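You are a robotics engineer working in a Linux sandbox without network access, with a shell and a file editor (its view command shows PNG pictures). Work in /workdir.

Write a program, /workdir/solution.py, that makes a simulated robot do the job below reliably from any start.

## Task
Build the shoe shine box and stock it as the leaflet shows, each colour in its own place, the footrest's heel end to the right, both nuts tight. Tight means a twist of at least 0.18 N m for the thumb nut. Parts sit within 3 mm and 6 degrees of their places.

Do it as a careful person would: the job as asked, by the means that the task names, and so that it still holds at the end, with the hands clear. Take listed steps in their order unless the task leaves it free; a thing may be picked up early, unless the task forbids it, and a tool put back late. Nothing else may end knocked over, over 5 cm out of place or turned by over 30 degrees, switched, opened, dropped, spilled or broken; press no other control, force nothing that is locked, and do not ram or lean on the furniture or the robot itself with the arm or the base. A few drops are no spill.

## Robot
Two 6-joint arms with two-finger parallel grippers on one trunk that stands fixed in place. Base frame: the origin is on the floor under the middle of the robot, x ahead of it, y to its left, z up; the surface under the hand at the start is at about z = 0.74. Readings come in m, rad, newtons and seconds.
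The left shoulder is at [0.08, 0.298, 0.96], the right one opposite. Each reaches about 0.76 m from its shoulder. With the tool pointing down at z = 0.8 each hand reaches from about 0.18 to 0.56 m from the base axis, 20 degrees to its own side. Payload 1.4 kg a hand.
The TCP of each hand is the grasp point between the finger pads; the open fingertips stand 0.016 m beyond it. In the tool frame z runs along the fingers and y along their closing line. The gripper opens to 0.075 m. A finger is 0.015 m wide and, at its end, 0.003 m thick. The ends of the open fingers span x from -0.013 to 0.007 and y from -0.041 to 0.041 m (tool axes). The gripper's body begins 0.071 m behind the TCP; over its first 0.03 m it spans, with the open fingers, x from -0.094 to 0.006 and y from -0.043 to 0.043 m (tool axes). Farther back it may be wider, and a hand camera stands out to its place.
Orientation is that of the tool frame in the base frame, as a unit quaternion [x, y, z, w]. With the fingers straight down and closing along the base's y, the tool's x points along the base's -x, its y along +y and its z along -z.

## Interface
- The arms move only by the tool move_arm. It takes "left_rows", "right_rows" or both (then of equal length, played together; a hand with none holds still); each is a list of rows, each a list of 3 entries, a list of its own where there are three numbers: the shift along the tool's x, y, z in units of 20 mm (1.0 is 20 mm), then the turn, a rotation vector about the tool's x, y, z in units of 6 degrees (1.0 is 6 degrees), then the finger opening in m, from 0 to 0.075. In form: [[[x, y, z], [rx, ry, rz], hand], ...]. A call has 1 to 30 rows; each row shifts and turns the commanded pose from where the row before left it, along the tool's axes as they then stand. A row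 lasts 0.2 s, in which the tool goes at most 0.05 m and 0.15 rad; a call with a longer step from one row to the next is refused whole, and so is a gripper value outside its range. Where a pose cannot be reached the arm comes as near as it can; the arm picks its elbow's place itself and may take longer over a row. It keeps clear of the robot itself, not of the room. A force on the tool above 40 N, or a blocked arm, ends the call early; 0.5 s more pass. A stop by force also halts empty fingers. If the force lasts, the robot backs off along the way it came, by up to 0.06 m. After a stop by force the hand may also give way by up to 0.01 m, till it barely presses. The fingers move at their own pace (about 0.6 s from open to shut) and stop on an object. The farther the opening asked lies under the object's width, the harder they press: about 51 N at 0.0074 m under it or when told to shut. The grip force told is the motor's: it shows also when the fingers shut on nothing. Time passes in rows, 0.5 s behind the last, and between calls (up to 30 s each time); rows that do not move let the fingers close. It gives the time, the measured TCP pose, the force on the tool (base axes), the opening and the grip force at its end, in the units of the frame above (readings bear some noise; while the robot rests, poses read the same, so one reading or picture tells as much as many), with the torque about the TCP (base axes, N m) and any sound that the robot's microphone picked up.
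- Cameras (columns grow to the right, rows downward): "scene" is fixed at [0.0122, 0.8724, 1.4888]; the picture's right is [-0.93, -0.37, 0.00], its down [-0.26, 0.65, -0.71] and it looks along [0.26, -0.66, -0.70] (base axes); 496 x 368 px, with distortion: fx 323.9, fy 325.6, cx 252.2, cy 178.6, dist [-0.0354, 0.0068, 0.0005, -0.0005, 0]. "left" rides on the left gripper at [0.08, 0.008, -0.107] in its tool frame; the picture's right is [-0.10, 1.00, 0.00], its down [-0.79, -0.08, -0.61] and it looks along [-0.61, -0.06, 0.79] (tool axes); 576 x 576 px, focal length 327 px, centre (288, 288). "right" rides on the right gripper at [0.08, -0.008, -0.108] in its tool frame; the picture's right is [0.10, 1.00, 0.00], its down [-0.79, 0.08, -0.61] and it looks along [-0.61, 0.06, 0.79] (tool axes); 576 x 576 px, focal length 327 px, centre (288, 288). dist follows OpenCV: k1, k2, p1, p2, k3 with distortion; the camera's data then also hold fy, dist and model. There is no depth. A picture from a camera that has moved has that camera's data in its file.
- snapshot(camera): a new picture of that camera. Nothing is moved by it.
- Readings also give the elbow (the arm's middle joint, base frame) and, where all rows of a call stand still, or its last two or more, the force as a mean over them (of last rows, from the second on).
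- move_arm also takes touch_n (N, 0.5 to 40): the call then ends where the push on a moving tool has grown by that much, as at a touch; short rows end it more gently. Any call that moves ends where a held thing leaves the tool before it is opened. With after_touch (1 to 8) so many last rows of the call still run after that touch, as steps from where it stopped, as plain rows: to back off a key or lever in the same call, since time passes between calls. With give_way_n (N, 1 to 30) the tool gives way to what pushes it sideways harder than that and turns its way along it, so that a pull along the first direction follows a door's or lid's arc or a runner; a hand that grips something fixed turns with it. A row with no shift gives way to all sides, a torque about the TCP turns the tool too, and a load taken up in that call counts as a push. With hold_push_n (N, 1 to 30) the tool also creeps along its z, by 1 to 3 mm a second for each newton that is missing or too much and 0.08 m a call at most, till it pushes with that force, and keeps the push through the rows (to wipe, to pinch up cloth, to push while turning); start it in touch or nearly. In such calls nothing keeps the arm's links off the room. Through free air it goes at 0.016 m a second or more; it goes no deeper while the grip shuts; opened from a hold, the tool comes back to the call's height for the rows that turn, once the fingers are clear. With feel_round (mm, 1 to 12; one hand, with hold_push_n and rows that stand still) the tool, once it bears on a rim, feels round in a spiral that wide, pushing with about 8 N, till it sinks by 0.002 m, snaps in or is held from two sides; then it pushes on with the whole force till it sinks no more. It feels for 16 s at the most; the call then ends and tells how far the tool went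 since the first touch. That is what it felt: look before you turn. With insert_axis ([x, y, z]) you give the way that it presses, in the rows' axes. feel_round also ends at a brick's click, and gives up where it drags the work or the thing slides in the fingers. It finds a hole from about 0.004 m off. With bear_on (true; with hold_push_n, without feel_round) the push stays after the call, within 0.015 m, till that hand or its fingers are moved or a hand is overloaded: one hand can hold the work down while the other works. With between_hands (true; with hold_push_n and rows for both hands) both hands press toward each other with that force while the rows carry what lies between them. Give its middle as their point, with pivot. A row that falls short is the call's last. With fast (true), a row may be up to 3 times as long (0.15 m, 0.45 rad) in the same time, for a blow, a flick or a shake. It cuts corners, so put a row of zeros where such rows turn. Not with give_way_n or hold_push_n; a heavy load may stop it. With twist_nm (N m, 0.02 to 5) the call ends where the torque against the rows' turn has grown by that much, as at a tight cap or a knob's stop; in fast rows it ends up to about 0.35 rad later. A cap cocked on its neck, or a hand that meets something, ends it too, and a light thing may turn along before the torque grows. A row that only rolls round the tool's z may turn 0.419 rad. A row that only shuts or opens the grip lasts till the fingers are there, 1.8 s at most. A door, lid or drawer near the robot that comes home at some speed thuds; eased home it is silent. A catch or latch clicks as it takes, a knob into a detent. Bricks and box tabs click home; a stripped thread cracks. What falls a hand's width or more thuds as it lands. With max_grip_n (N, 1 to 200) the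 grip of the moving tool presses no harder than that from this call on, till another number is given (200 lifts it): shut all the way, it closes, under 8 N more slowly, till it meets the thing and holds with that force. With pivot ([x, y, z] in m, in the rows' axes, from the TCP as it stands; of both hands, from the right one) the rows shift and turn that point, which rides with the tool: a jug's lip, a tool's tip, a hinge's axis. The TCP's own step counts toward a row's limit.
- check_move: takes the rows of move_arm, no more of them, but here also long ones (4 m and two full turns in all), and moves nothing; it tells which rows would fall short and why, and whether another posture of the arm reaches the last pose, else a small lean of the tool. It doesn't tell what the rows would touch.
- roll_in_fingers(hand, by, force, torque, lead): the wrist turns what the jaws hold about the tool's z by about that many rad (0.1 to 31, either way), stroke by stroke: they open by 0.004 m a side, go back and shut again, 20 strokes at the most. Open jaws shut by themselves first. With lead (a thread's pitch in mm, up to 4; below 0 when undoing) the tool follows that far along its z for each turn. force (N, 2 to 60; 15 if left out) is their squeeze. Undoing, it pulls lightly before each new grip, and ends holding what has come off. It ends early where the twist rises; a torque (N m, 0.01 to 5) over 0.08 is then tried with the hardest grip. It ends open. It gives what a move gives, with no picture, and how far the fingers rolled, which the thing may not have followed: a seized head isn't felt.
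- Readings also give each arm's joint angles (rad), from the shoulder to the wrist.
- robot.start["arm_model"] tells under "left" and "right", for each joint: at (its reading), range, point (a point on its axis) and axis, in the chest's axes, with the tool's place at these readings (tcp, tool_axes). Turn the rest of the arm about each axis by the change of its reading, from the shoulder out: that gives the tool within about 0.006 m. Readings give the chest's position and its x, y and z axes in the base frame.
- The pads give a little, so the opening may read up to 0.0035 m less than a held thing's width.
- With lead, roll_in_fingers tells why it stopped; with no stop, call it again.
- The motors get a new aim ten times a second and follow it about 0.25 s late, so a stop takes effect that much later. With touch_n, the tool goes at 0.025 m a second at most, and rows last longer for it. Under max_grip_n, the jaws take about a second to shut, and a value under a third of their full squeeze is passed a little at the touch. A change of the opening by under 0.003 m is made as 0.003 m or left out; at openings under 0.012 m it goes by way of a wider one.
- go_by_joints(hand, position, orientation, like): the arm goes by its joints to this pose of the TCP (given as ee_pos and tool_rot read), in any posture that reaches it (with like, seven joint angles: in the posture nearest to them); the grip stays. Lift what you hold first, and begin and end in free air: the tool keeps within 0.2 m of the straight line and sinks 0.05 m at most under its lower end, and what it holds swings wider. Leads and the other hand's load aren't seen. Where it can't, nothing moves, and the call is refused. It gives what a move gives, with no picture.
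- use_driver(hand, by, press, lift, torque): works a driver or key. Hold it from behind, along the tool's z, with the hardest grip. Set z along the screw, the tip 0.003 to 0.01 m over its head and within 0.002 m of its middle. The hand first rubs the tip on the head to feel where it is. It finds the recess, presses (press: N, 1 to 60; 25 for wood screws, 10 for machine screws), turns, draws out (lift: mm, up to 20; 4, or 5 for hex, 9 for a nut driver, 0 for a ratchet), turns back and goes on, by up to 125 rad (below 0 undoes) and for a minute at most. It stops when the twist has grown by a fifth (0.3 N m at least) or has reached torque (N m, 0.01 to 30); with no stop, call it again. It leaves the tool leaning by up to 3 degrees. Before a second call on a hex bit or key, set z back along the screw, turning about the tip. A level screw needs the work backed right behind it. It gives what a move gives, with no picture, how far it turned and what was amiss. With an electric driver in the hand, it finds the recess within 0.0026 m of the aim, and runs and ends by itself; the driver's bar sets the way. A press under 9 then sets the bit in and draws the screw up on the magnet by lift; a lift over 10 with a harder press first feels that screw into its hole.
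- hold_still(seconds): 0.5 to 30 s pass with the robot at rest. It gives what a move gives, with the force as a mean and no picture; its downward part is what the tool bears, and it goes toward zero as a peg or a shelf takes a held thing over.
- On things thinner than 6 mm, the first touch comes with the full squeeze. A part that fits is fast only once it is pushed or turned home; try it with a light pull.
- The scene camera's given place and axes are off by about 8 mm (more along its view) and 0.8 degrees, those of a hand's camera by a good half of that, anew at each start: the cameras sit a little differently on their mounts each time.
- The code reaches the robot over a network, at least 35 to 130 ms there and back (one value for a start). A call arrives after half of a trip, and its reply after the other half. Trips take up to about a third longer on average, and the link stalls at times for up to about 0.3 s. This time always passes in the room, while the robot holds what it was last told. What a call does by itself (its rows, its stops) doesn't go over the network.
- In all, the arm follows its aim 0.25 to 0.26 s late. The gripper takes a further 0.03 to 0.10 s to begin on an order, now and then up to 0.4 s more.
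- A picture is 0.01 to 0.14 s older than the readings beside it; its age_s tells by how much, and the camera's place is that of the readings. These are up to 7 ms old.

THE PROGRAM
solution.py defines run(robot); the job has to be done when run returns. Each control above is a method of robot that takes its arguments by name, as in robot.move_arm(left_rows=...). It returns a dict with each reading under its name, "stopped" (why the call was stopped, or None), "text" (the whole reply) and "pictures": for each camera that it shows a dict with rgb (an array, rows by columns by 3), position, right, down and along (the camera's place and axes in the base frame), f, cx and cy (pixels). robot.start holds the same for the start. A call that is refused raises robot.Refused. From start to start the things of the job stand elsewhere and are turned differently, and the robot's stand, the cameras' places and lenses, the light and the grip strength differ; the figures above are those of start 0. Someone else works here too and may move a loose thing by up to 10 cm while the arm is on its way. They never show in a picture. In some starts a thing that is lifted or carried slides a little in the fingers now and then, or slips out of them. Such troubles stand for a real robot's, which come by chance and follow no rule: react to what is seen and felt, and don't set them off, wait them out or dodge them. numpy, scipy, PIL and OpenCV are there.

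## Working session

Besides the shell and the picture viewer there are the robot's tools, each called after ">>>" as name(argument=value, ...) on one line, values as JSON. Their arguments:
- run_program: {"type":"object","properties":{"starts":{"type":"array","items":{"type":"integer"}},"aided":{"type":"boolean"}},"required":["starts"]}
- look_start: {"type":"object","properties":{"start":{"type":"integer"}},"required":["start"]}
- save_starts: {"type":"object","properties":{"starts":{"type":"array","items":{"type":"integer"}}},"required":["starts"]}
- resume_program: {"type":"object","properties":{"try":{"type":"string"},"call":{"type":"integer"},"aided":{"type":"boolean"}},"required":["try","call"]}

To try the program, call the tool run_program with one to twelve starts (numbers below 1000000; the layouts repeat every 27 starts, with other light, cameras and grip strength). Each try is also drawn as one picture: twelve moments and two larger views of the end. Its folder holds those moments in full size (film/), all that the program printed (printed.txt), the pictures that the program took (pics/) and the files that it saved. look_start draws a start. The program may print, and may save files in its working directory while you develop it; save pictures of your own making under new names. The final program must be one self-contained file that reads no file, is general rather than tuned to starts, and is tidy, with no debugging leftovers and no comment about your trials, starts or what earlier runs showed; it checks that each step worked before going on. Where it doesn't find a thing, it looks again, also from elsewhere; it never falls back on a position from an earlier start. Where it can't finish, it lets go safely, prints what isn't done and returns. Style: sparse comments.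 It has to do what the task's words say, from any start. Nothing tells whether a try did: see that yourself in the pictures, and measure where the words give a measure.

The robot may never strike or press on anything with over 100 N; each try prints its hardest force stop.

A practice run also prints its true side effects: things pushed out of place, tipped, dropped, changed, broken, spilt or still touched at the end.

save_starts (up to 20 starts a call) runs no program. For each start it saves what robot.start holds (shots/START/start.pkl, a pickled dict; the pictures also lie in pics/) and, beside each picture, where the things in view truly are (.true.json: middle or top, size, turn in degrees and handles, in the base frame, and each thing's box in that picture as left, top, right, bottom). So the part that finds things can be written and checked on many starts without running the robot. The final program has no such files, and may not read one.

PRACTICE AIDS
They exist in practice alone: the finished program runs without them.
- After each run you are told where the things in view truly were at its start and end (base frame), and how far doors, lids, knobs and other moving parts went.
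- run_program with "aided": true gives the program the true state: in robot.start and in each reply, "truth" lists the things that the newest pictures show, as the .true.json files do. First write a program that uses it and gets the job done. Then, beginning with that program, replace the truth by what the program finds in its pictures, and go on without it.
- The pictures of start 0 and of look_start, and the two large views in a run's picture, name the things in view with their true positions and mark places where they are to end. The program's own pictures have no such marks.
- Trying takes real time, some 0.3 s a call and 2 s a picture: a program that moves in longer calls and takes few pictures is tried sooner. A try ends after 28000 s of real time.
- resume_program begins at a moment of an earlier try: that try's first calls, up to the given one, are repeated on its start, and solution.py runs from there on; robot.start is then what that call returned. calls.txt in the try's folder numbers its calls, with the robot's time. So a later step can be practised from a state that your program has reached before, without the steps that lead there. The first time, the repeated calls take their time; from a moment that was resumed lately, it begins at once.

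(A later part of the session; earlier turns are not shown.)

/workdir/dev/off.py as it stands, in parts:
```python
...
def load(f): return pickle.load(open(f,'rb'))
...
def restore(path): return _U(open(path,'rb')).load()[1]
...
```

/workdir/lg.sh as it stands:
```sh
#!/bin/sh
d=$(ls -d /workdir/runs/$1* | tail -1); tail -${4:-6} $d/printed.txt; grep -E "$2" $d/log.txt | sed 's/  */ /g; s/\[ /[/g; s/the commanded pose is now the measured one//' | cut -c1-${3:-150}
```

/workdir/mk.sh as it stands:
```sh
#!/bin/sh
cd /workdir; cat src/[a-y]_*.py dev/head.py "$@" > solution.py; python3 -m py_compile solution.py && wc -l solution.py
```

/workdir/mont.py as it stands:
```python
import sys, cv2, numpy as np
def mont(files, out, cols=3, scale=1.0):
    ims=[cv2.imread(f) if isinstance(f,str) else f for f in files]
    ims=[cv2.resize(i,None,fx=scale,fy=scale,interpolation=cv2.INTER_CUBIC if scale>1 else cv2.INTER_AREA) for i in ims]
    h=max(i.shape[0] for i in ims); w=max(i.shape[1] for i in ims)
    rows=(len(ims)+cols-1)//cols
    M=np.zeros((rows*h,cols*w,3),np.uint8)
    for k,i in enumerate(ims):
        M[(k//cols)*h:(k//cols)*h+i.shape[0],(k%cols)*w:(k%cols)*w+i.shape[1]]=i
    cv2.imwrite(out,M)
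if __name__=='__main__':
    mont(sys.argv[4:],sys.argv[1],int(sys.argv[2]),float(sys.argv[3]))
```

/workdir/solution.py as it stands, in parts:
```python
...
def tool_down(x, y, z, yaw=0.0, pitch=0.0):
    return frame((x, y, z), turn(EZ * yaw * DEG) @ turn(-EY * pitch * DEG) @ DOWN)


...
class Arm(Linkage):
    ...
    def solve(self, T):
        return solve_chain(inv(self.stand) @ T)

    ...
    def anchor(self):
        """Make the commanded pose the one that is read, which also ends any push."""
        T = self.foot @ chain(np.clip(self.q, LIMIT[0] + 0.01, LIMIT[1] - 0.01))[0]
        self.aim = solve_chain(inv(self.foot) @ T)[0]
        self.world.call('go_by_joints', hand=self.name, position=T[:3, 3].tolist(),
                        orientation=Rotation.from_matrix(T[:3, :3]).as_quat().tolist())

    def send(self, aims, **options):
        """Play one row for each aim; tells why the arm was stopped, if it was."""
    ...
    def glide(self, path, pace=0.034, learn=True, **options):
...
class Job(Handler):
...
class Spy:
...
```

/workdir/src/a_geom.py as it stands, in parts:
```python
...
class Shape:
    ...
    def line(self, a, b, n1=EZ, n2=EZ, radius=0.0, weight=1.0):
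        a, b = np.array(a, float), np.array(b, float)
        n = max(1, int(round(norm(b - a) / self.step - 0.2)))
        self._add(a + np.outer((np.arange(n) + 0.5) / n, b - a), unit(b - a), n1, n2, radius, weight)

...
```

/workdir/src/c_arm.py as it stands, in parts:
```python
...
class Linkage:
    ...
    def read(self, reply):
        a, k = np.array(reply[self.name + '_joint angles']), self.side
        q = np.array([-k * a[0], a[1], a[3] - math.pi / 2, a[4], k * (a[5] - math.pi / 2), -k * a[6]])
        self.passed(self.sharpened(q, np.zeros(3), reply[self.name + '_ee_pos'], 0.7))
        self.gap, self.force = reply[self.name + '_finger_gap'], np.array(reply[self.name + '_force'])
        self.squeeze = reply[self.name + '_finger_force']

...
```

View /workdir/runs/018_start7/film.png

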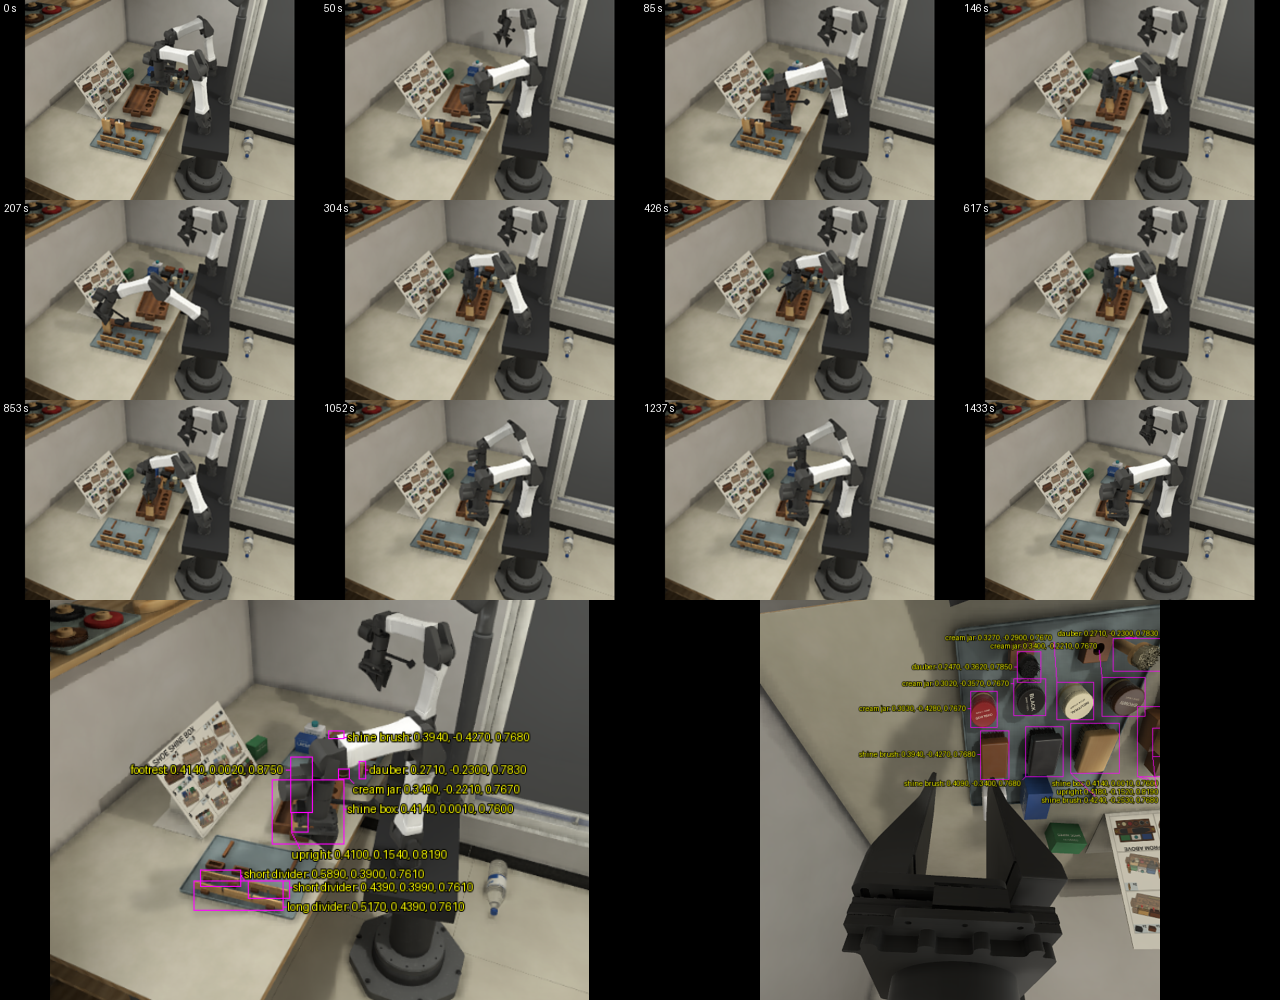

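```bash
cd /workdir && ./lg.sh 018_start25 "PLAN|TROUBLE|FAIL|REFIT|RESULT|stroke|turned|snug|TIGHT|said|saved" 170 200 | cut -c1-170 | head -70; ls runs/018_start25 runs/018_start25/pics | head -30; head -5 runs/018_start25/calls.txt | cut -c1-200
```

```text
failed ['the nut does not get tight'] 2809s
[50] saved box 181s cpu 17s
[50] PLAN upright 1.9 left [0. 2.9 87.5] 21.0 (0, 0) [448.3 34.2 751. ] False
[66] said move_arm the left tool went since the first touch: [0.001, -0.0009, -0.0285] | stopped in row 3 (left hand): it sank and bears again, or is held from two sides;
[72] PLAN upright 2.0 right [0. 1.9 87.8] 14.0 (0, 0) False False
[88] said move_arm the right tool went since the first touch: [0.003, -0.0011, -0.0281] | stopped in row 3 (right hand): it sank and bears again, or is held from two side
[94] RESULT upright [0.3 0.3 0.1 5.9 -0.3 -2. ]
[94] saved s16 356s cpu 23s
[94] PLAN upright 1.5 left [0. 5.4 85.9] 42.0 (0, 0) False False
[118] RESULT upright [0.4 1.3 -0.3 15.1 -0.7 -9.9]
[118] saved s17 448s cpu 32s
[118] PLAN footrest 1.4 left [-33.8 0. 14.1] 28.0 (0, 0) False False
[141] RESULT footrest [0.5 -0.5 -0.5 6.5 -4.5 -0.4]
[141] saved s18 549s cpu 42s
[141] PLAN nut 1.7 left [-1.9 0.5 18.8] 14.0 (0, 0) False False
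[156] said move_arm the left tool went since the first touch: [0.0002, 0.0003, 0.0001]
[166] said move_arm the left tool went since the first touch: [0.0004, -0.0003, 0.0001]
[176] said move_arm the left tool went since the first touch: [0.0003, -0.0002, 0.0001]
[186] said move_arm the left tool went since the first touch: [0.0002, -0.0003, 0.0001]
[190] TROUBLE nut the nut does not go in
[192] PLAN nut 2.3 left [-0.8 0.3 20.1] 15.2 (0, 0) False False
[206] RESULT nut [-0.4 -0.4 0.6 5.7 8.4 -0. ]
[206] stroke left [-180. -210.]
[211] turned 0 [1.2 0.5 0.5 0.7 17.5 -0. ] [0.3 -0.8 2.7] 25.8 [-1.4 -2.1 2.2 -4.3 -0.9 3.1] 0.0 445.1
[218] turned 1 [0.9 0.8 0.4 -2.4 9.2 0. ] [-0.3 0.4 -1.4] 25.8 [-1.5 -0.8 -1.1 -2.2 -0.1 8.2] -10.0 458.6
[225] turned 2 [1.1 0.3 1. -1.1 3.3 0. ] [1.7 -2.1 2. ] 25.6 [-0.5 -0.3 1.2 -5.1 -2.2 6.5] 30.0 470.1
[232] turned 3 [1.3 0.5 1.1 0.9 -0.9 0. ] [-0.9 0.4 -2.2] 25.8 [-1.7 -0.9 -1. -1.5 3.7 2.3] -10.0 482.6
[239] turned 4 [1.3 0.5 0.9 -0.6 -1.1 0. ] [-0.5 -1. 1.6] 25.6 [-1.3 -0.7 1.5 -4.9 -1.6 8.4] 10.0 494.2
[246] turned 5 [1.3 0.4 1.1 -2.3 -4.7 0. ] [0.5 -0.3 -0.5] 25.6 [-0.9 0.1 -2.9 3.4 3.7 6.3] 50.0 506.6
[253] turned 6 [1.4 0.1 0.8 -1.5 -6.8 0. ] [-0.3 0.6 0.1] 25.8 [-1.3 -0.3 -0.3 0.3 -0.1 5.1] 30.0 518.4
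[260] turned 7 [1.4 0.1 0.9 -3.7 -8.5 0. ] [1.2 0.7 -1. ] 25.6 [-0.8 0.2 -1.4 2.4 -0.5 12.2] 20.0 531.3
[267] turned 8 [1.6 0.1 1.1 -2.5 -9.6 0. ] [-0.3 -0.2 2.7] 25.6 [-1. -0.6 2.3 -5.1 -0.9 3. ] 30.0 542.5
[274] turned 9 [1.6 0.1 1.2 -3.1 -12.1 0. ] [-0.3 -0.5 -1.8] 25.8 [-0.8 -0.2 -4.4 3.1 3.2 4.1] 30.0 555.0
[281] turned 10 [1.9 -0.1 1.2 -3.1 -11. 0. ] [-0.1 0.3 -2.4] 25.8 [-1. 0.4 -3.6 5.7 5. 7.9] 30.0 566.8
[288] turned 11 [1.7 0.1 0.8 -4.2 -16.3 0. ] [0. 0. -4.5] 25.8 [-0.9 -0.2 -4.3 1.3 3.3 11. ] 20.0 577.8
[295] turned 12 [1.9 0.1 1. -4.6 -18.3 0. ] [-2.5 -0.6 0.3] 25.8 [-1.2 0.8 -0.6 -3.8 2.8 7.5] -20.0 589.3
[302] turned 13 [1.8 -0.1 0.9 -4.2 -17.4 0. ] [-0.6 0.5 -0.1] 25.6 [-0.6 -0.1 -0.5 0.7 -0.3 5.2] 30.0 602.1
[309] turned 14 [2. -0. 1.2 -1.1 -15.3 0. ] [1. -0.3 1. ] 25.6 [-1.3 -0.8 0.6 -3.4 -1.2 1.8] 10.0 614.7
[316] turned 15 [2. -0.1 1.3 -2.3 -19.5 0. ] [-0.1 -0. 0.2] 25.6 [-0.4 0.5 0. -6.1 4.5 8.7] -20.0 627.4
[323] turned 16 [1.8 0.1 0.9 -0.1 -20.2 0. ] [0.3 -0.5 2.5] 25.6 [-1.8 -1.4 1.3 -1.6 1.1 1.4] 10.0 640.8
[330] turned 17 [1.9 0. 0.8 0.4 -20.3 0. ] [0.3 0.6 1.2] 25.6 [-1.4 -0.2 0.5 -0.2 -0.7 4.8] 40.0 653.0
[337] turned 18 [1.9 -0. 0.7 -1.2 -22.4 0. ] [-1.1 0.4 -1.6] 25.8 [-1.1 -0.4 -2.2 0. 2.6 4. ] 50.0 665.5
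[344] turned 19 [2. -0.1 0.6 1.8 -19.2 0. ] [0.5 -0.3 0.6] 25.6 [-0.1 0.9 -0.3 -0.6 2.4 5. ] 40.0 680.0
[351] turned 20 [2.1 -0.1 0.6 0.9 -17.5 0. ] [0.2 0.7 0.9] 25.6 [-0.5 0. 0.2 -1.8 -1.8 1.8] 10.0 692.4
[358] turned 21 [2.2 -0.1 0.9 1.4 -18.5 0. ] [0.4 0.1 0.3] 25.6 [-1.3 -0.4 0.6 -0.8 2.6 4.9] 10.0 705.0
[365] turned 22 [2.2 0. 0.8 5.3 -18.6 0. ] [0.7 -0.8 1.4] 25.6 [-1. -0.1 2.3 -4.5 1.3 5. ] 0.0 717.8
[372] turned 23 [2.2 0.3 0.8 3.4 -20.2 0. ] [2.1 -0.3 3.1] 25.6 [-1.4 -1.1 2.1 -2.5 -1. 2.7] -10.0 729.1
[379] turned 24 [2.4 0.3 0.8 2.8 -21.7 0. ] [0. -0.2 1.9] 25.6 [-1.6 -1.1 1.3 -2.8 4.2 2.4] 0.0 740.6
[386] turned 25 [2.5 0.2 0.8 6.4 -21.5 0. ] [-0.7 0.4 -2.8] 25.8 [-1.4 0.1 -1.2 1.8 2.8 3.1] 20.0 753.6
[393] turned 26 [2.4 0.2 0.8 9.4 -20.2 0. ] [1.4 -1.6 3. ] 25.6 [-1.4 -1.9 2.7 -7.5 -2.4 2.8] 10.0 764.6
[400] turned 27 [2.4 0.3 0.6 9.1 -20.8 0. ] [-0.2 0.7 -0.4] 25.8 [-1.5 -0.3 -1.4 1.3 0. 3.3] 20.0 777.6
[407] turned 28 [2.4 -0. 0.3 9.3 -22.9 0. ] [1.5 -0.6 1.5] 25.6 [-0.9 -0.2 0.8 -3.1 0.8 7.7] 70.0 789.2
[414] turned 29 [2.3 0.1 0.2 8.4 -23. 0. ] [-0.4 -0.1 0.9] 25.8 [-1.2 -0.5 -0.2 -3.3 -0.5 4. ] 20.0 801.5
[417] FAIL nut Lost('the nut does not get tight')
[417] saved fail 1690s cpu 50s
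[419] PLAN nut 1.1 right [-1.4 -5.2 16.9] 42.0 (0, 0) False False
[437] said move_arm the right tool went since the first touch: [0.0014, -0.0006, 0.0005]
[454] RESULT nut [0. -1.1 -0.5 -5.7 2.4 0. ]
[454] stroke right [-160. -350.]
[460] turned 0 [0.4 -0.3 -0.6 -6.3 0.4 0. ] [-1.1 0.5 -2. ] 25.8 [-0.6 -1. -2.2 -5.7 -0.6 4.3] -20.0 895.6
[469] turned 1 [0.6 -0. -0.8 -6.5 -4.1 0. ] [1.7 0.3 -0.4] 26.2 [-0. -0.4 -1.1 2.7 -4.6 -3.1] 30.0 922.7
[478] turned 2 [1. 0.1 -1.2 -4.1 -4.5 0. ] [1.1 -0.6 -1.1] 26.2 [-0.1 1.9 -1.7 8.2 -3.2 12.6] 110.0 948.8
[487] turned 3 [1.1 0.3 -1.5 0.7 -4.3 0. ] [1.1 -0.1 0.2] 25.8 [-0.1 0.5 -1. 4.2 -2.3 7. ] 20.0 974.7
[496] turned 4 [1.3 0.3 -1.7 -1.1 -8.8 0. ] [0.2 -0. -0.4] 26.2 [-0.5 1.6 -1.4 4.4 -6.3 7.4] 20.0 1001.9
[505] turned 5 [1.6 0.3 -1.9 -2. -12.9 0. ] [0.6 -0.3 -0.2] 26.2 [-0.1 1.4 -1.1 3.4 -2. 8.3] 0.0 1028.5
[514] turned 6 [1.7 0.4 -2.3 0.1 -12.5 0. ] [-0. -0.3 0.5] 25.8 [-0.4 2.3 0. 8.6 -4.3 7.4] 40.0 1054.2
[523] turned 7 [1.9 0.3 -3.1 -1. -11.5 0. ] [-0. -0.9 -0.3] 26.0 [0.1 2.9 -1.1 9.2 -1.2 9.2] 20.0 1082.4
[532] turned 8 [1.9 0.5 -3.6 4.4 -12.8 0. ] [-0.9 0.4 0.9] 26.2 [-0.5 2.1 0.1 11.7 -3.7 9.6] 40.0 1106.5
[541] turned 9 [2. 0.5 -4. 5.7 -11.8 0. ] [1.2 -0.5 -0.2] 26.0 [-0.7 2.7 -1. 3.9 -4. 5. ] 50.0 1131.2
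[550] turned 10 [1.9 0.7 -3.9 8.2 -17.4 0. ] [-0.7 -0.8 0.4] 25.8 [-0.4 2.8 0.6 7.8 -4.6 4.8] 60.0 1156.5
runs/018_start25:
box.pk
calls.txt
fail.pk
film
film.png
log.txt
pics
printed.txt
s16.pk
s17.pk
s18.pk
s20.pk
solution.py

runs/018_start25/pics:
000_left.json
000_left.png
000_right.json
000_right.png
000_scene.json
000_scene.png
006_left.json
006_left.png
008_left.json
008_left.png
011_left.json
011_left.png
013_left.json
013_left.png
1 1.0 s go_by_joints
2 1.7 s go_by_joints
3 4.1 s move_arm
4 7.2 s move_arm
5 7.2 s snapshot
```

```bash
cd /workdir && ./lg.sh 018_start7 "low|tried|felt|seen|gripped|in hand|at grasp|again" 150 200 | awk -F'[][]' '$2>=136 && $2<=480'
```

```text
[139] at grasp nut [-0.7 -0.2 0.4 -0.6 3.5 5.8]
[140] gripped 25.1 53.5 [-0.1 -0.2 0.3 1.1 1.3 3.8]
[142] in hand [1.4 -0. 0.7 -3. 30.8 0.1]
[146] low [1.1 0.7 11.7 -1.2 0.8 0. ]
[148] low [0.5 1.5 11.6 3.3 0.2 -0. ]
[150] low [0.5 0.4 11.7 -0.7 -1.4 0. ]
[151] tried [-0.2 1.7 9.1 12. -0.1 0. ] [1.9 -2.9 6.3]
[154] felt [1. 1.8 9.6 31.5 8.5 -0. ] [0. -0.4 0.1]
[155] seen [0.7 1.8 9.4 31.6 13.4 -0. ]
[160] low [-1. -1.3 10.6 -6.9 6.7 0. ]
[162] low [1.1 1.1 13.4 3.7 -7.4 0. ]
[164] low [-0.4 -1.7 11.1 -7.4 4.7 0. ]
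[166] low [-0.3 0.9 12.7 -5.8 11.3 0. ]
[167] tried [1.1 1.6 9.5 15.2 -5.6 0. ] [-1. -0.9 4.8]
[170] felt [1. 2.4 10.1 34.7 2.3 -0. ] [0.7 0. 2.5]
[171] seen [0.8 2.3 9.9 34.6 2.9 -0. ]
[176] low [-0.5 -1.3 11.4 -6.9 1.3 0. ]
[178] low [1.3 1.7 13.4 4.4 -4.8 0. ]
[180] low [0.8 -0.2 12.2 0.9 0.1 -0. ]
[181] tried [0.7 0. 9. 2.8 -0.1 0. ] [0.8 -0.9 6.3]
[184] felt [0.4 0.4 9.7 17.7 1.8 -0. ] [1.7 -1.1 3.5]
[185] seen [0.3 0.6 9.6 17.1 4.2 -0. ]
[190] low [-0.9 -1.3 10.2 -6.2 5.7 0. ]
[192] low [0.3 -0.9 12.9 -1.4 -2. 0. ]
[193] tried [-0.6 -0. 9.2 5.1 -1.4 0. ] [0. -1.1 5.4]
[196] felt [-1.5 0.7 9.6 10.9 3.2 -0. ] [1.5 -0.1 1.6]
[197] seen [-0.6 0.3 9.4 10.2 4.7 -0. ]
[206] low [-0.1 -0.1 10.5 -5.9 2.4 0. ]
[207] tried [-0.4 0.5 9. 9.9 4.4 -0. ] [0.7 -0.4 5.3]
[210] felt [-0.4 2.1 10. 100.8 -17.7 0. ] [-0.4 -0.1 3.3]
[211] seen [-0.1 2. 9.8 103.6 -13.4 0. ]
[216] low [1. 0.7 10.6 -1.5 3.1 0. ]
[217] tried [1. 1.1 9. 11.8 -3.2 0. ] [-0.1 -1. 5.6]
[220] felt [0.6 2.5 9.6 75.9 -18.1 0. ] [-2.2 2.7 -0.6]
[221] seen [0.2 2.4 9.6 76. -15.8 0. ]
[226] low [-1. -1.4 10.7 -6.6 -0.4 0. ]
[228] low [-1.7 -1.5 11.3 -6.1 4.3 0. ]
[230] low [1. 1.4 14.6 7.4 -8.9 0. ]
[232] low [-1.8 -2.4 10.6 -10.1 3.6 0. ]
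[233] tried [-1.3 0.3 8.6 5.4 7.8 -0. ] [-0.5 -0.4 6.1]
[236] felt [-0.3 0.8 9.6 100.1 -9.2 0. ] [-0.2 -0.1 -0.4]
[237] seen [-0.1 0.5 9.6 100.9 -6.3 0. ]
[242] low [0.8 1.3 10.4 -2.1 0.6 0. ]
[244] low [-1.5 -2.5 11.3 -8.1 4.4 0. ]
[246] low [0.6 1.3 9.8 -2. 1. 0. ]
[248] low [-1.2 -1.9 10. -7.2 3. 0. ]
[249] tried [-1.4 -1. 8.9 5.9 7.6 -0. ] [-0.6 0.2 5.9]
[252] felt [-0.5 -0.3 9.6 46.9 -0.4 0. ] [0.2 0.2 2.3]
[253] seen [-1.1 -0.2 9.4 46.8 2.1 -0. ]
[269] at grasp nut [-2.2 -0.3 -1.9 2.8 6.1 2.9]
[270] again [-2. 0.9 -2.2 -0.2 6. 3.4]
[271] gripped 25.1 54.0 [-1. 0.6 -2. -0.9 2.1 2.9]
[273] in hand [0.8 0.1 -2.6 1.7 5.3 -0. ]
[278] low [0.7 3.2 15.1 10.4 -4.6 0. ]
[280] low [-0.9 -1.1 10.2 -9.8 4.3 0. ]
[282] low [0.3 -0.1 11.3 -3.2 2.3 0. ]
[283] tried [-0.1 1.3 8.5 7.4 -1.9 0. ] [1.5 -1.3 5.3]
[286] felt [-0.1 1.9 9.2 19.5 0.1 -0. ] [1. -0.6 1.6]
[287] seen [0.2 1.6 9.1 18.7 2.8 -0. ]
[292] low [-0.4 -1.8 10.3 -9.5 5.9 0. ]
[294] low [0.6 0.9 11.7 3.6 -0.6 0. ]
[295] tried [0.1 1.1 9. 7.6 -2.7 0. ] [0.7 -0.5 5.1]
[298] felt [-0.9 1.9 9.4 22.9 0.8 -0. ] [0.7 -0.5 0.7]
[299] seen [0.2 1.4 9.2 22.3 1.4 -0. ]
[304] low [-0.9 -0.5 7.4 -5.8 6.6 0. ]
[305] tried [-1.7 0.1 1. -0.5 4.9 0. ] [-1.7 -0.8 2.3]
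[306] seen [-1.8 -0.3 1. -3.4 10.7 0. ]
[460] at grasp nut [-2.7 0.8 -0.5 0.6 0.7 1.1]
[461] again [-1.2 0.2 0.6 0.1 1.7 -0.3]
[462] gripped 25.4 53.7 [-0.9 0. 0.4 0.2 0.8 -1. ]
[464] in hand [-0.1 -0.2 0.8 -3.9 7.7 4.5]
[468] low [-0.4 -1.4 8.8 -4.7 7.6 0. ]
[470] low [-0.2 -1.5 9.1 -3.7 4.3 0. ]
[472] low [-1.4 -1. 9.7 -2.9 6.8 0. ]
[474] low [-0.4 -0.9 13.4 -2.7 2.1 0. ]
[475] tried [-1.5 -0.1 0.4 -1.5 5.2 0. ] [2.3 -2.3 2. ]
[476] seen [-1.4 -0.1 -0. -5.1 11.3 0. ]
```

```bash
cd /workdir && export OMP_NUM_THREADS=1 OPENBLAS_NUM_THREADS=1 && cat dev/off.py dev/pl.py vp.py && cat > tmp/q.py <<'E'
exec(open('/workdir/dev/off.py').read())
for run,names in (('018_start7',('box','s16','s17','s18','s19','s20')),('018_start25',('box','s16','s18','fail','s20'))):
    for n in names:
        job=restore(f'/workdir/runs/{run}/{n}.pk',None)
        for a in job.arms:
            print(run,n,a.name,a.lag[0]*1e3,a.lag[2]*1e3,'slack',a.errors[a.SLACK]*1e3)
    for a in job.arms: print('off',a.errors[a.OFFSET]*1e3,'sag',a.errors[a.SAG]*1e3)
E
python3 tmp/q.py
```

```text
import sys,pickle,glob,time,os
sys.path.insert(0,'/workdir')
for _f in sorted(glob.glob('/workdir/src/[a-y]_*.py')): exec(compile(open(_f).read(),_f,'exec'))
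np.set_printoptions(precision=2,suppress=True,linewidth=200)
from mont import mont
def load(f): return pickle.load(open(f,'rb'))
def paint(view,bodies,scale=1,box=None,others=(),gamma=1):
    im=view.rgb[:,:,::-1]
    if gamma!=1: im=(255*(im/255.)**gamma).astype(np.uint8)
    im=cv2.resize(im,None,fx=scale,fy=scale,interpolation=cv2.INTER_CUBIC)
    for sh,T in bodies:
        o=Outline(view,sh,T,list(others)+[(s,P,.25*MM) for s,P in bodies if P is not T])
        if o.count:
            for p in o.uv: cv2.circle(im,tuple(((p+.5)*scale*16-8).astype(int).tolist()),8 if scale<2 else 12,(0,255,0),-1,cv2.LINE_AA,4)
    if box: x0,y0,x1,y1=box;im=im[::-1,::-1][int(y0*scale):int(y1*scale),int(x0*scale):int(x1*scale)][::-1,::-1]
    return np.ascontiguousarray(im[::-1,::-1])
VERBOSE=True
def log(*a):
    if VERBOSE: print(*[(f'{x:.1f}' if isinstance(x,float) else (np.round(x,1) if isinstance(x,np.ndarray) else x)) for x in a])
class Fake:
    def __init__(s,start): s.start=start;s.next=None
    def snapshot(s,camera): return s.next
class _U(pickle.Unpickler):
    def persistent_load(s,k): return None if k=='robot' else globals()[k]
def _fat(s,d): s.__dict__.update(d);s.light=cv2.GaussianBlur(LINEAR[s.rgb],(0,0),.7)
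View.__setstate__=_fat
def restore(path): return _U(open(path,'rb')).load()[1]
def last(n,name): return sorted(glob.glob(f'/workdir/runs/*_start{n}/{name}'))[-1]
import json
def pic(run,call):
    d=sorted(glob.glob('/workdir/runs/'+run+'*'))[-1];fs=sorted((f for f in glob.glob(d+'/pics/*.png') if 'scene' not in f),key=lambda f:int(f.split('/')[-1].split('_')[0]))
    calls=[int(l.split()[0]) for l in open(d+'/calls.txt') if 'snapshot' in l]
    f=fs[len(fs)-len(calls)+calls.index(call)]
    j=json.load(open(f[:-4]+'.json')); j['rgb']=cv2.imread(f)[:,:,::-1].copy(); j['name']=f.split('_')[-1][:-4]
    return j
exec(open('/workdir/dev/off.py').read())
def fresh(job):
    for p in job.parts+[job.box]:
        f=Part(p.kind); p.usual,p.spare,p.squeeze,p.shape=f.usual,f.spare,f.squeeze,f.shape; p.last=getattr(p,'last',None)
    job.__class__=Job
    return job
def show(part,leg,t): log(part.name,leg.merit,leg.arm.name,leg.grasp[:3,3]*1e3,math.acos(-leg.grasp[2,2])/DEG,leg.skew,leg.spot is not None and leg.spot[:3,3]*1e3,leg.taker is not None and leg.taker.grasp[:3,3]*1e3,f'{time.time()-t:.1f}s')
if __name__=='__main__' and len(sys.argv)>1:
  for run in sys.argv[1:]:
    job=fresh(restore(glob.glob(f'/workdir/runs/{run}*/box.pk')[0])); print(run)
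    for name,x,y,z,yaw,rim in STEPS:
        seat=flat(x*MM,y*MM,z*MM,yaw*DEG); end=job.box.pose@seat
        part=min((p for p in job.parts if p.name==name and p.seat is None),key=lambda p:norm(p.pose[:3,3]-end[:3,3]))
        for k in range(3):
            stops=[flat(-x*MM,0,z*MM)]*(name=='upright' and x>0 and k==0)+[flat(u,0,.1418) for u in (0,-.05) if name=='nut' and k==0]
            t=time.time(); leg=job.plan(part,end,[job.box.pose@s for s in stops])
            if leg.spot is not None or leg.merit<1.4: show(part,leg,t)
            job.put(part,(end if leg.spot is None else leg.spot)@leg.twin,np.zeros((6,6)),job.box)
            if leg.spot is None: part.seat=seat; break
        if name=='nut': a,y=job.stroke(part); print(a.name,y[[0,-1]]/DEG)
import sys,glob,cv2,re,numpy as np
from mont import mont
d=sorted(glob.glob('/workdir/runs/'+sys.argv[1]+'*'))[-1];fs=sorted((f for f in glob.glob(d+'/pics/*.png') if 'scene' not in f),key=lambda f:int(f.split('/')[-1].split('_')[0]))
calls=[int(l.split()[0]) for l in open(d+'/calls.txt') if 'snapshot' in l]
fs=fs[len(fs)-len(calls):] if len(fs)>=len(calls) else fs; calls=calls[len(calls)-len(fs):]
ims=[]
for a in sys.argv[4:]:
    k=min((i for i,c in enumerate(calls) if c>=int(a)),default=len(calls)-1)
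    im=np.ascontiguousarray(cv2.imread(fs[k])[:400][::-1,::-1]); cv2.putText(im,str(calls[k]),(5,390),0,0.8,(0,0,255),2); ims.append(im)
mont(ims,'/workdir/tmp/a.png',int(sys.argv[2]),float(sys.argv[3]))Traceback (most recent call last):
  File "/workdir/tmp/q.py", line 4, in <module>
    job=restore(f'/workdir/runs/{run}/{n}.pk',None)
TypeError: restore() takes 1 positional argument but 2 were given
```

```bash
cd /workdir && export OMP_NUM_THREADS=1 OPENBLAS_NUM_THREADS=1 && sed -i "s/,None)/)/" tmp/q.py && python3 tmp/q.py
```

```text
018_start7 box left [ -6.69 -11.14 -10.07  -6.12  -8.66  -8.29] [ 5.11 13.43  7.38  6.02  6.43  8.49] slack [-0.98 -0.67 -0.18 -0.15 -0.92 -1.04]
018_start7 box right [ -7.37 -10.41 -11.15  -4.84  -8.58 -10.42] [ 3.41 12.45  7.44  7.88  8.7   4.71] slack [-2.05 -0.73 -0.14 -0.13 -2.54 -0.73]
018_start7 s16 left [ -7.36 -16.91 -11.07  -5.97  -8.47  -7.08] [ 7.14 11.94  5.95  5.33  6.78  6.05] slack [-1.26 -0.42  0.01  0.06 -0.78 -0.63]
018_start7 s16 right [ -7.37 -10.41 -11.15  -4.84  -8.58 -10.42] [ 3.41 12.45  7.44  7.88  8.7   4.71] slack [-2.07 -0.74 -0.16 -0.12 -2.52 -0.71]
018_start7 s17 left [ -8.28 -17.47 -13.02  -4.88  -7.97  -8.14] [ 6.98 12.48  4.17  6.83  8.01  5.62] slack [-1.33 -0.36  0.1   0.05 -0.93 -0.64]
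018_start7 s17 right [ -7.37 -10.41 -11.15  -4.84  -8.58 -10.42] [ 3.41 12.45  7.44  7.88  8.7   4.71] slack [-2.06 -0.75 -0.16 -0.1  -2.52 -0.71]
018_start7 s18 left [ -7.62 -22.76 -15.93  -4.21  -6.45  -7.39] [ 7.23 16.85  0.95  8.95  8.73  6.11] slack [-1.27 -0.36  0.07  0.08 -0.77 -0.53]
018_start7 s18 right [ -7.37 -10.41 -11.15  -4.84  -8.58 -10.42] [ 3.41 12.45  7.44  7.88  8.7   4.71] slack [-2.06 -0.75 -0.17 -0.1  -2.52 -0.71]
018_start7 s19 left [ -7.68 -19.44 -13.49 -10.95  -5.03  -6.63] [ 8.33 11.01 12.16 10.81  2.04  7.4 ] slack [-0.81 -0.01  0.16  0.23 -0.61 -0.27]
018_start7 s19 right [ -7.37 -10.41 -11.15  -4.84  -8.58 -10.42] [ 3.41 12.45  7.44  7.88  8.7   4.71] slack [-2.   -0.77 -0.19 -0.12 -2.5  -0.7 ]
018_start7 s20 left [ -8.3  -18.79 -17.66 -12.25  -5.98  -6.05] [ 8.45 13.23  7.69 10.5   2.91  7.27] slack [-0.77 -0.03  0.16  0.22 -0.63 -0.27]
018_start7 s20 right [ -7.1  -17.7  -10.03  -6.34  -8.3   -7.3 ] [ 7.5  12.55  6.25  7.84  2.03  6.31] slack [-1.73 -0.25 -0.29 -0.43 -1.83 -0.78]
off [ 42.64   9.08  -4.83  47.74 -61.25  -1.68] sag [ 0.    0.89  0.6   7.48 19.5   0.  ]
off [ 18.95  -1.86  -5.64 -45.21  -7.35 -56.31] sag [ 0.    1.02 -0.69 -1.57 19.61  0.  ]
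018_start25 box left [ -6.02 -13.66 -11.7   -6.4   -7.2   -9.73] [ 4.92 12.32 10.92  7.19  6.87  6.55] slack [-1.12 -1.1  -0.42 -0.39 -0.12 -0.21]
018_start25 box right [ -6.69 -12.65 -11.25  -7.82  -8.11  -8.18] [5.16 9.25 8.43 9.38 8.18 7.89] slack [-1.55 -0.43  0.74 -0.4  -1.24 -0.09]
018_start25 s16 left [ -6.35 -13.73 -16.49  -8.3   -5.61  -9.04] [ 6.04 17.6   9.74  8.63  6.94  7.62] slack [-1.25 -0.69 -0.36 -0.27 -0.15 -0.43]
018_start25 s16 right [ -8.03 -15.96  -6.78 -15.94  -9.03  -9.12] [ 5.27  6.68 14.53  5.75  9.19  7.24] slack [-1.58 -0.26  0.63 -0.53 -1.03 -0.14]
018_start25 s18 left [ -6.98 -26.31 -17.74 -15.56 -13.93  -6.2 ] [ 7.3  12.72  9.26  9.3   7.1   6.75] slack [-1.11 -0.38 -0.19 -0.23 -0.14 -0.31]
018_start25 s18 right [ -8.04 -14.55  -6.35 -15.94  -9.03  -9.14] [ 5.27  6.68 14.53  7.35  9.81  7.24] slack [-1.57 -0.26  0.62 -0.54 -1.03 -0.14]
018_start25 fail left [ -6.79 -17.14 -13.23  -5.7   -6.37 -10.24] [ 6.29 10.53  4.43 10.44  3.29  6.15] slack [-0.47 -0.1  -0.16 -0.05  0.18 -0.45]
018_start25 fail right [ -8.04 -14.55  -6.35 -15.94  -9.03  -9.14] [ 5.27  6.68 14.53  7.35  9.81  7.24] slack [-1.56 -0.27  0.57 -0.54 -1.01 -0.13]
018_start25 s20 left [ -6.79 -15.54 -13.23  -5.04  -6.43 -10.24] [ 5.75 10.53  4.07 10.44  3.29  6.05] slack [-0.47 -0.12 -0.18 -0.03  0.18 -0.46]
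018_start25 s20 right [ -5.76 -18.08  -7.95  -7.93  -8.56  -8.71] [ 8.83  9.44 10.04  5.9   5.51  6.78] slack [-1.08 -0.08 -0.03 -0.42 -0.5  -0.18]
off [  6.66   8.35 -12.58  34.46 -28.   -16.23] sag [ 0.    1.01 -0.18  4.57 14.19  0.  ]
off [ 12.22   5.88   8.09  -9.43 -36.29 -23.01] sag [ 0.    0.95  0.39  4.39 16.43  0.  ]
```

```bash
cd /workdir && cp solution.py tmp/sol_018.py && cat > dev/x7.py <<'E'
def run(robot):
    job = Job(Spy(robot)); rng = np.random.default_rng(1); data = []
    for arm, T in ((job.left, tool_down(0.38, 0.18, 0.95, -30)), (job.right, tool_down(0.45, -0.2, 0.95, 40, 20))):
        arm.anchor()
        base = arm.solve(T)[0]
        arm.glide([base])
        base = arm.q.copy()
        for k in range(110):
            q0, a0 = arm.q.copy(), arm.aim.copy()
            sign = np.where(rng.random(6) < 0.5 + 8 * (base - q0), 1, -1)
            aim = q0 + sign * (arm.DRAG * rng.uniform(0.4, 1.3, 6) + rng.choice([0.002, 0.006, 0.015]) * rng.random(6))
            n = rng.choice([1, 3, 6])
            arm.send([a0 + (aim - a0) * (i + 1) / n for i in range(n)])
            q1 = arm.q.copy()
            if k % 3 == 0: arm.send([aim] * 4)
            data.append((arm.name, n, q0, a0, aim, q1, arm.q.copy()))
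    pickle.dump(data, open('id.pk', 'wb'))
E
./mk.sh dev/x7.py
```

```text
2335 solution.py
```

>>> run_program(starts=[7,25], aided=true)

```text
start 7: the program ran to its end; ended at 383 s after 298 calls; force stops 0; side effects: none; picture: runs/019_start7/film.png
truly, at the start (base frame, m): shine box middle [0.506, -0.013, 0.76], turned -90.0 degrees; long divider middle [0.517, 0.439, 0.761], turned 176.0 degrees; short divider middle [0.439, 0.399, 0.761], turned -94.0 degrees; upright middle [0.54, 0.343, 0.814], turned -94.0 degrees; short divider middle [0.589, 0.39, 0.761], turned -94.0 degrees; upright middle [0.625, 0.337, 0.814], turned -94.0 degrees; footrest middle [0.486, 0.251, 0.767], turned 0.0 degrees; cream jar middle [0.302, -0.357, 0.767], turned 4.0 degrees; cream jar middle [0.34, -0.221, 0.767], turned -115.0 degrees; cream jar middle [0.303, -0.428, 0.767], turned -90.0 degrees; cream jar middle [0.327, -0.29, 0.767], turned -65.0 degrees; dauber middle [0.247, -0.362, 0.785], turned 80.0 degrees; dauber middle [0.271, -0.23, 0.783], turned 122.0 degrees; shine brush middle [0.409, -0.34, 0.768], turned -10.0 degrees; shine brush middle [0.424, -0.253, 0.768], turned -10.0 degrees; lace box middle [0.516, -0.359, 0.776], turned -10.0 degrees
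truly, at the end (base frame, m): shine box middle [0.506, -0.013, 0.76], turned -90.0 degrees; long divider middle [0.517, 0.439, 0.761], turned 176.0 degrees; short divider middle [0.439, 0.399, 0.761], turned -94.0 degrees; upright middle [0.54, 0.343, 0.814], turned -94.0 degrees; short divider middle [0.589, 0.39, 0.761], turned -94.0 degrees; upright middle [0.625, 0.337, 0.814], turned -94.0 degrees; footrest middle [0.486, 0.251, 0.767], turned 0.0 degrees; cream jar middle [0.34, -0.221, 0.767], turned -115.0 degrees; cream jar middle [0.327, -0.29, 0.767], turned -65.0 degrees; dauber middle [0.271, -0.23, 0.783], turned 122.0 degrees; shine brush middle [0.409, -0.34, 0.768], turned -10.0 degrees; shine brush middle [0.394, -0.427, 0.768], turned -10.0 degrees; shine brush middle [0.424, -0.253, 0.768], turned -10.0 degrees; lace box middle [0.516, -0.359, 0.776], turned -10.0 degrees; wipes box middle [0.7, -0.29, 0.772], turned 71.0 degrees; cleaner flask middle [0.501, -0.446, 0.785], turned -10.0 degrees

start 25: the program ran to its end; ended at 379 s after 298 calls; force stops 0; side effects: none; picture: runs/019_start25/film.png
truly, at the start (base frame, m): shine box middle [0.48, -0.15, 0.76], turned 20.0 degrees; long divider middle [0.592, 0.269, 0.761], turned 162.0 degrees; short divider middle [0.507, 0.249, 0.761], turned -108.0 degrees; upright middle [0.592, 0.169, 0.814], turned -108.0 degrees; short divider middle [0.65, 0.203, 0.761], turned -108.0 degrees; upright middle [0.673, 0.144, 0.814], turned -108.0 degrees; footrest middle [0.556, 0.129, 0.767], turned -17.0 degrees; cream jar middle [0.317, -0.498, 0.767], turned -145.0 degrees; cream jar middle [0.353, -0.362, 0.767], turned -120.0 degrees; cream jar middle [0.298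, -0.565, 0.767], turned -95.0 degrees; cream jar middle [0.257, -0.443, 0.767], turned -170.0 degrees; dauber middle [0.248, -0.495, 0.785], turned 75.0 degrees; dauber middle [0.291, -0.378, 0.783], turned 85.0 degrees; shine brush middle [0.412, -0.487, 0.768], turned -15.0 degrees; shine brush middle [0.389, -0.572, 0.768], turned -15.0 degrees; shine brush middle [0.456, -0.406, 0.768], turned 151.0 degrees
truly, at the end (base frame, m): shine box middle [0.48, -0.15, 0.76], turned 20.0 degrees; long divider middle [0.592, 0.269, 0.761], turned 162.0 degrees; short divider middle [0.507, 0.249, 0.761], turned -108.0 degrees; upright middle [0.592, 0.169, 0.814], turned -108.0 degrees; short divider middle [0.65, 0.203, 0.761], turned -108.0 degrees; upright middle [0.673, 0.144, 0.814], turned -108.0 degrees; footrest middle [0.556, 0.129, 0.767], turned -17.0 degrees; cream jar middle [0.317, -0.498, 0.767], turned -145.0 degrees; cream jar middle [0.353, -0.362, 0.767], turned -120.0 degrees; cream jar middle [0.298, -0.565, 0.767], turned -95.0 degrees; cream jar middle [0.257, -0.443, 0.767], turned -170.0 degrees; dauber middle [0.248, -0.495, 0.785], turned 75.0 degrees; dauber middle [0.291, -0.378, 0.783], turned 85.0 degrees; shine brush middle [0.412, -0.487, 0.768], turned -15.0 degrees; shine brush middle [0.389, -0.572, 0.768], turned -15.0 degrees; shine brush middle [0.456, -0.406, 0.768], turned 151.0 degrees
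```

```bash
cd /workdir && export OMP_NUM_THREADS=1 && cat > tmp/q.py <<'E'
import pickle,numpy as np,cv2
from mont import mont
ims=[]
for run in ('019_start7','019_start25'):
    D=pickle.load(open(f'/workdir/runs/{run}/id.pk','rb'))
    for arm in ('left','right'):
        d=[x for x in D if x[0]==arm]
        print(run,arm,'creep',np.round(np.std([x[6]-x[5] for x in d[::3]],0)*1e3,2))
        for j in range(6):
            im=np.full((240,240,3),255,np.uint8)
            for g in range(-30,31,5):
                c=(170,)*3 if g==0 else (228,)*3
                cv2.line(im,(120+g*4,0),(120+g*4,240),c);cv2.line(im,(0,120+g*6),(240,120+g*6),c)
            for _,n,q0,a0,aim,q1,q2 in d:
                cv2.circle(im,(int(120+(aim-q0)[j]*4e3),int(120-(q1-q0)[j]*6e3)),2,{1:(0,0,255),3:(0,160,0),6:(255,0,0)}[n],-1)
            ims.append(im)
mont(ims,'/workdir/tmp/a.png',6,1)
E
PYTHONPATH=. python3 tmp/q.py
```

```text
Traceback (most recent call last):
  File "/workdir/tmp/q.py", line 1, in <module>
    import pickle,numpy as np,cv2
ModuleNotFoundError: No module named 'cv2'
```

View /workdir/tmp/a.png

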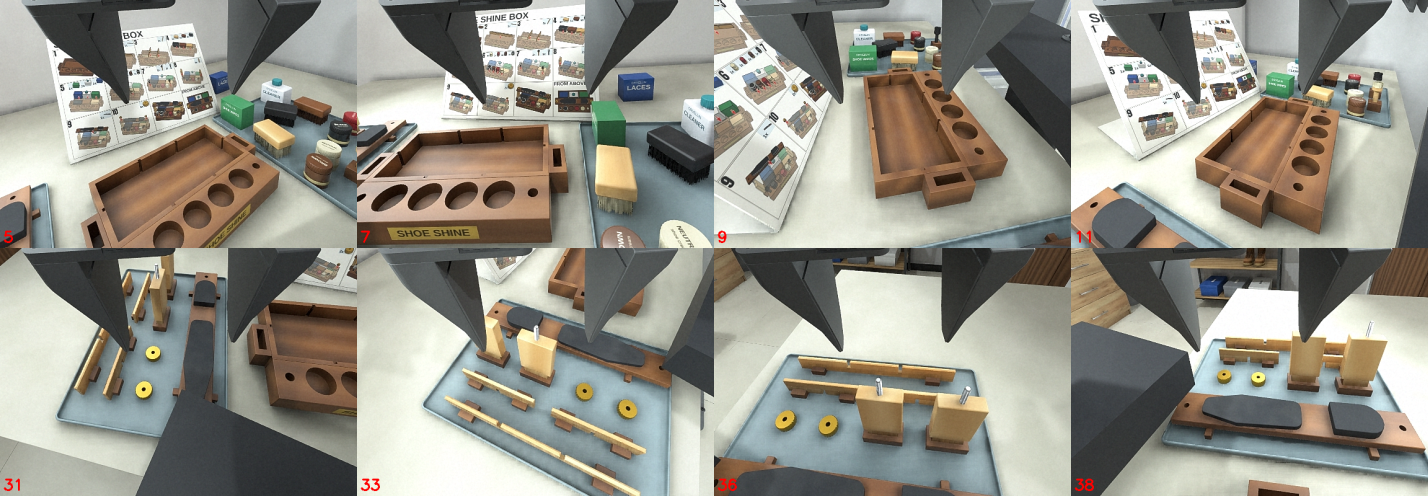

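```bash
cd /workdir && export OMP_NUM_THREADS=1 && sed -i '1i import sys; sys.path.insert(0,"/workdir")' tmp/q.py && python3 tmp/q.py
```

```text
019_start7 left creep [0.69 0.66 0.68 0.81 0.8  0.79]
019_start7 right creep [0.59 0.55 0.4  0.65 0.53 0.3 ]
019_start25 left creep [0.77 0.55 0.31 0.69 0.65 0.98]
019_start25 right creep [0.76 0.72 0.67 0.97 0.66 0.19]
```

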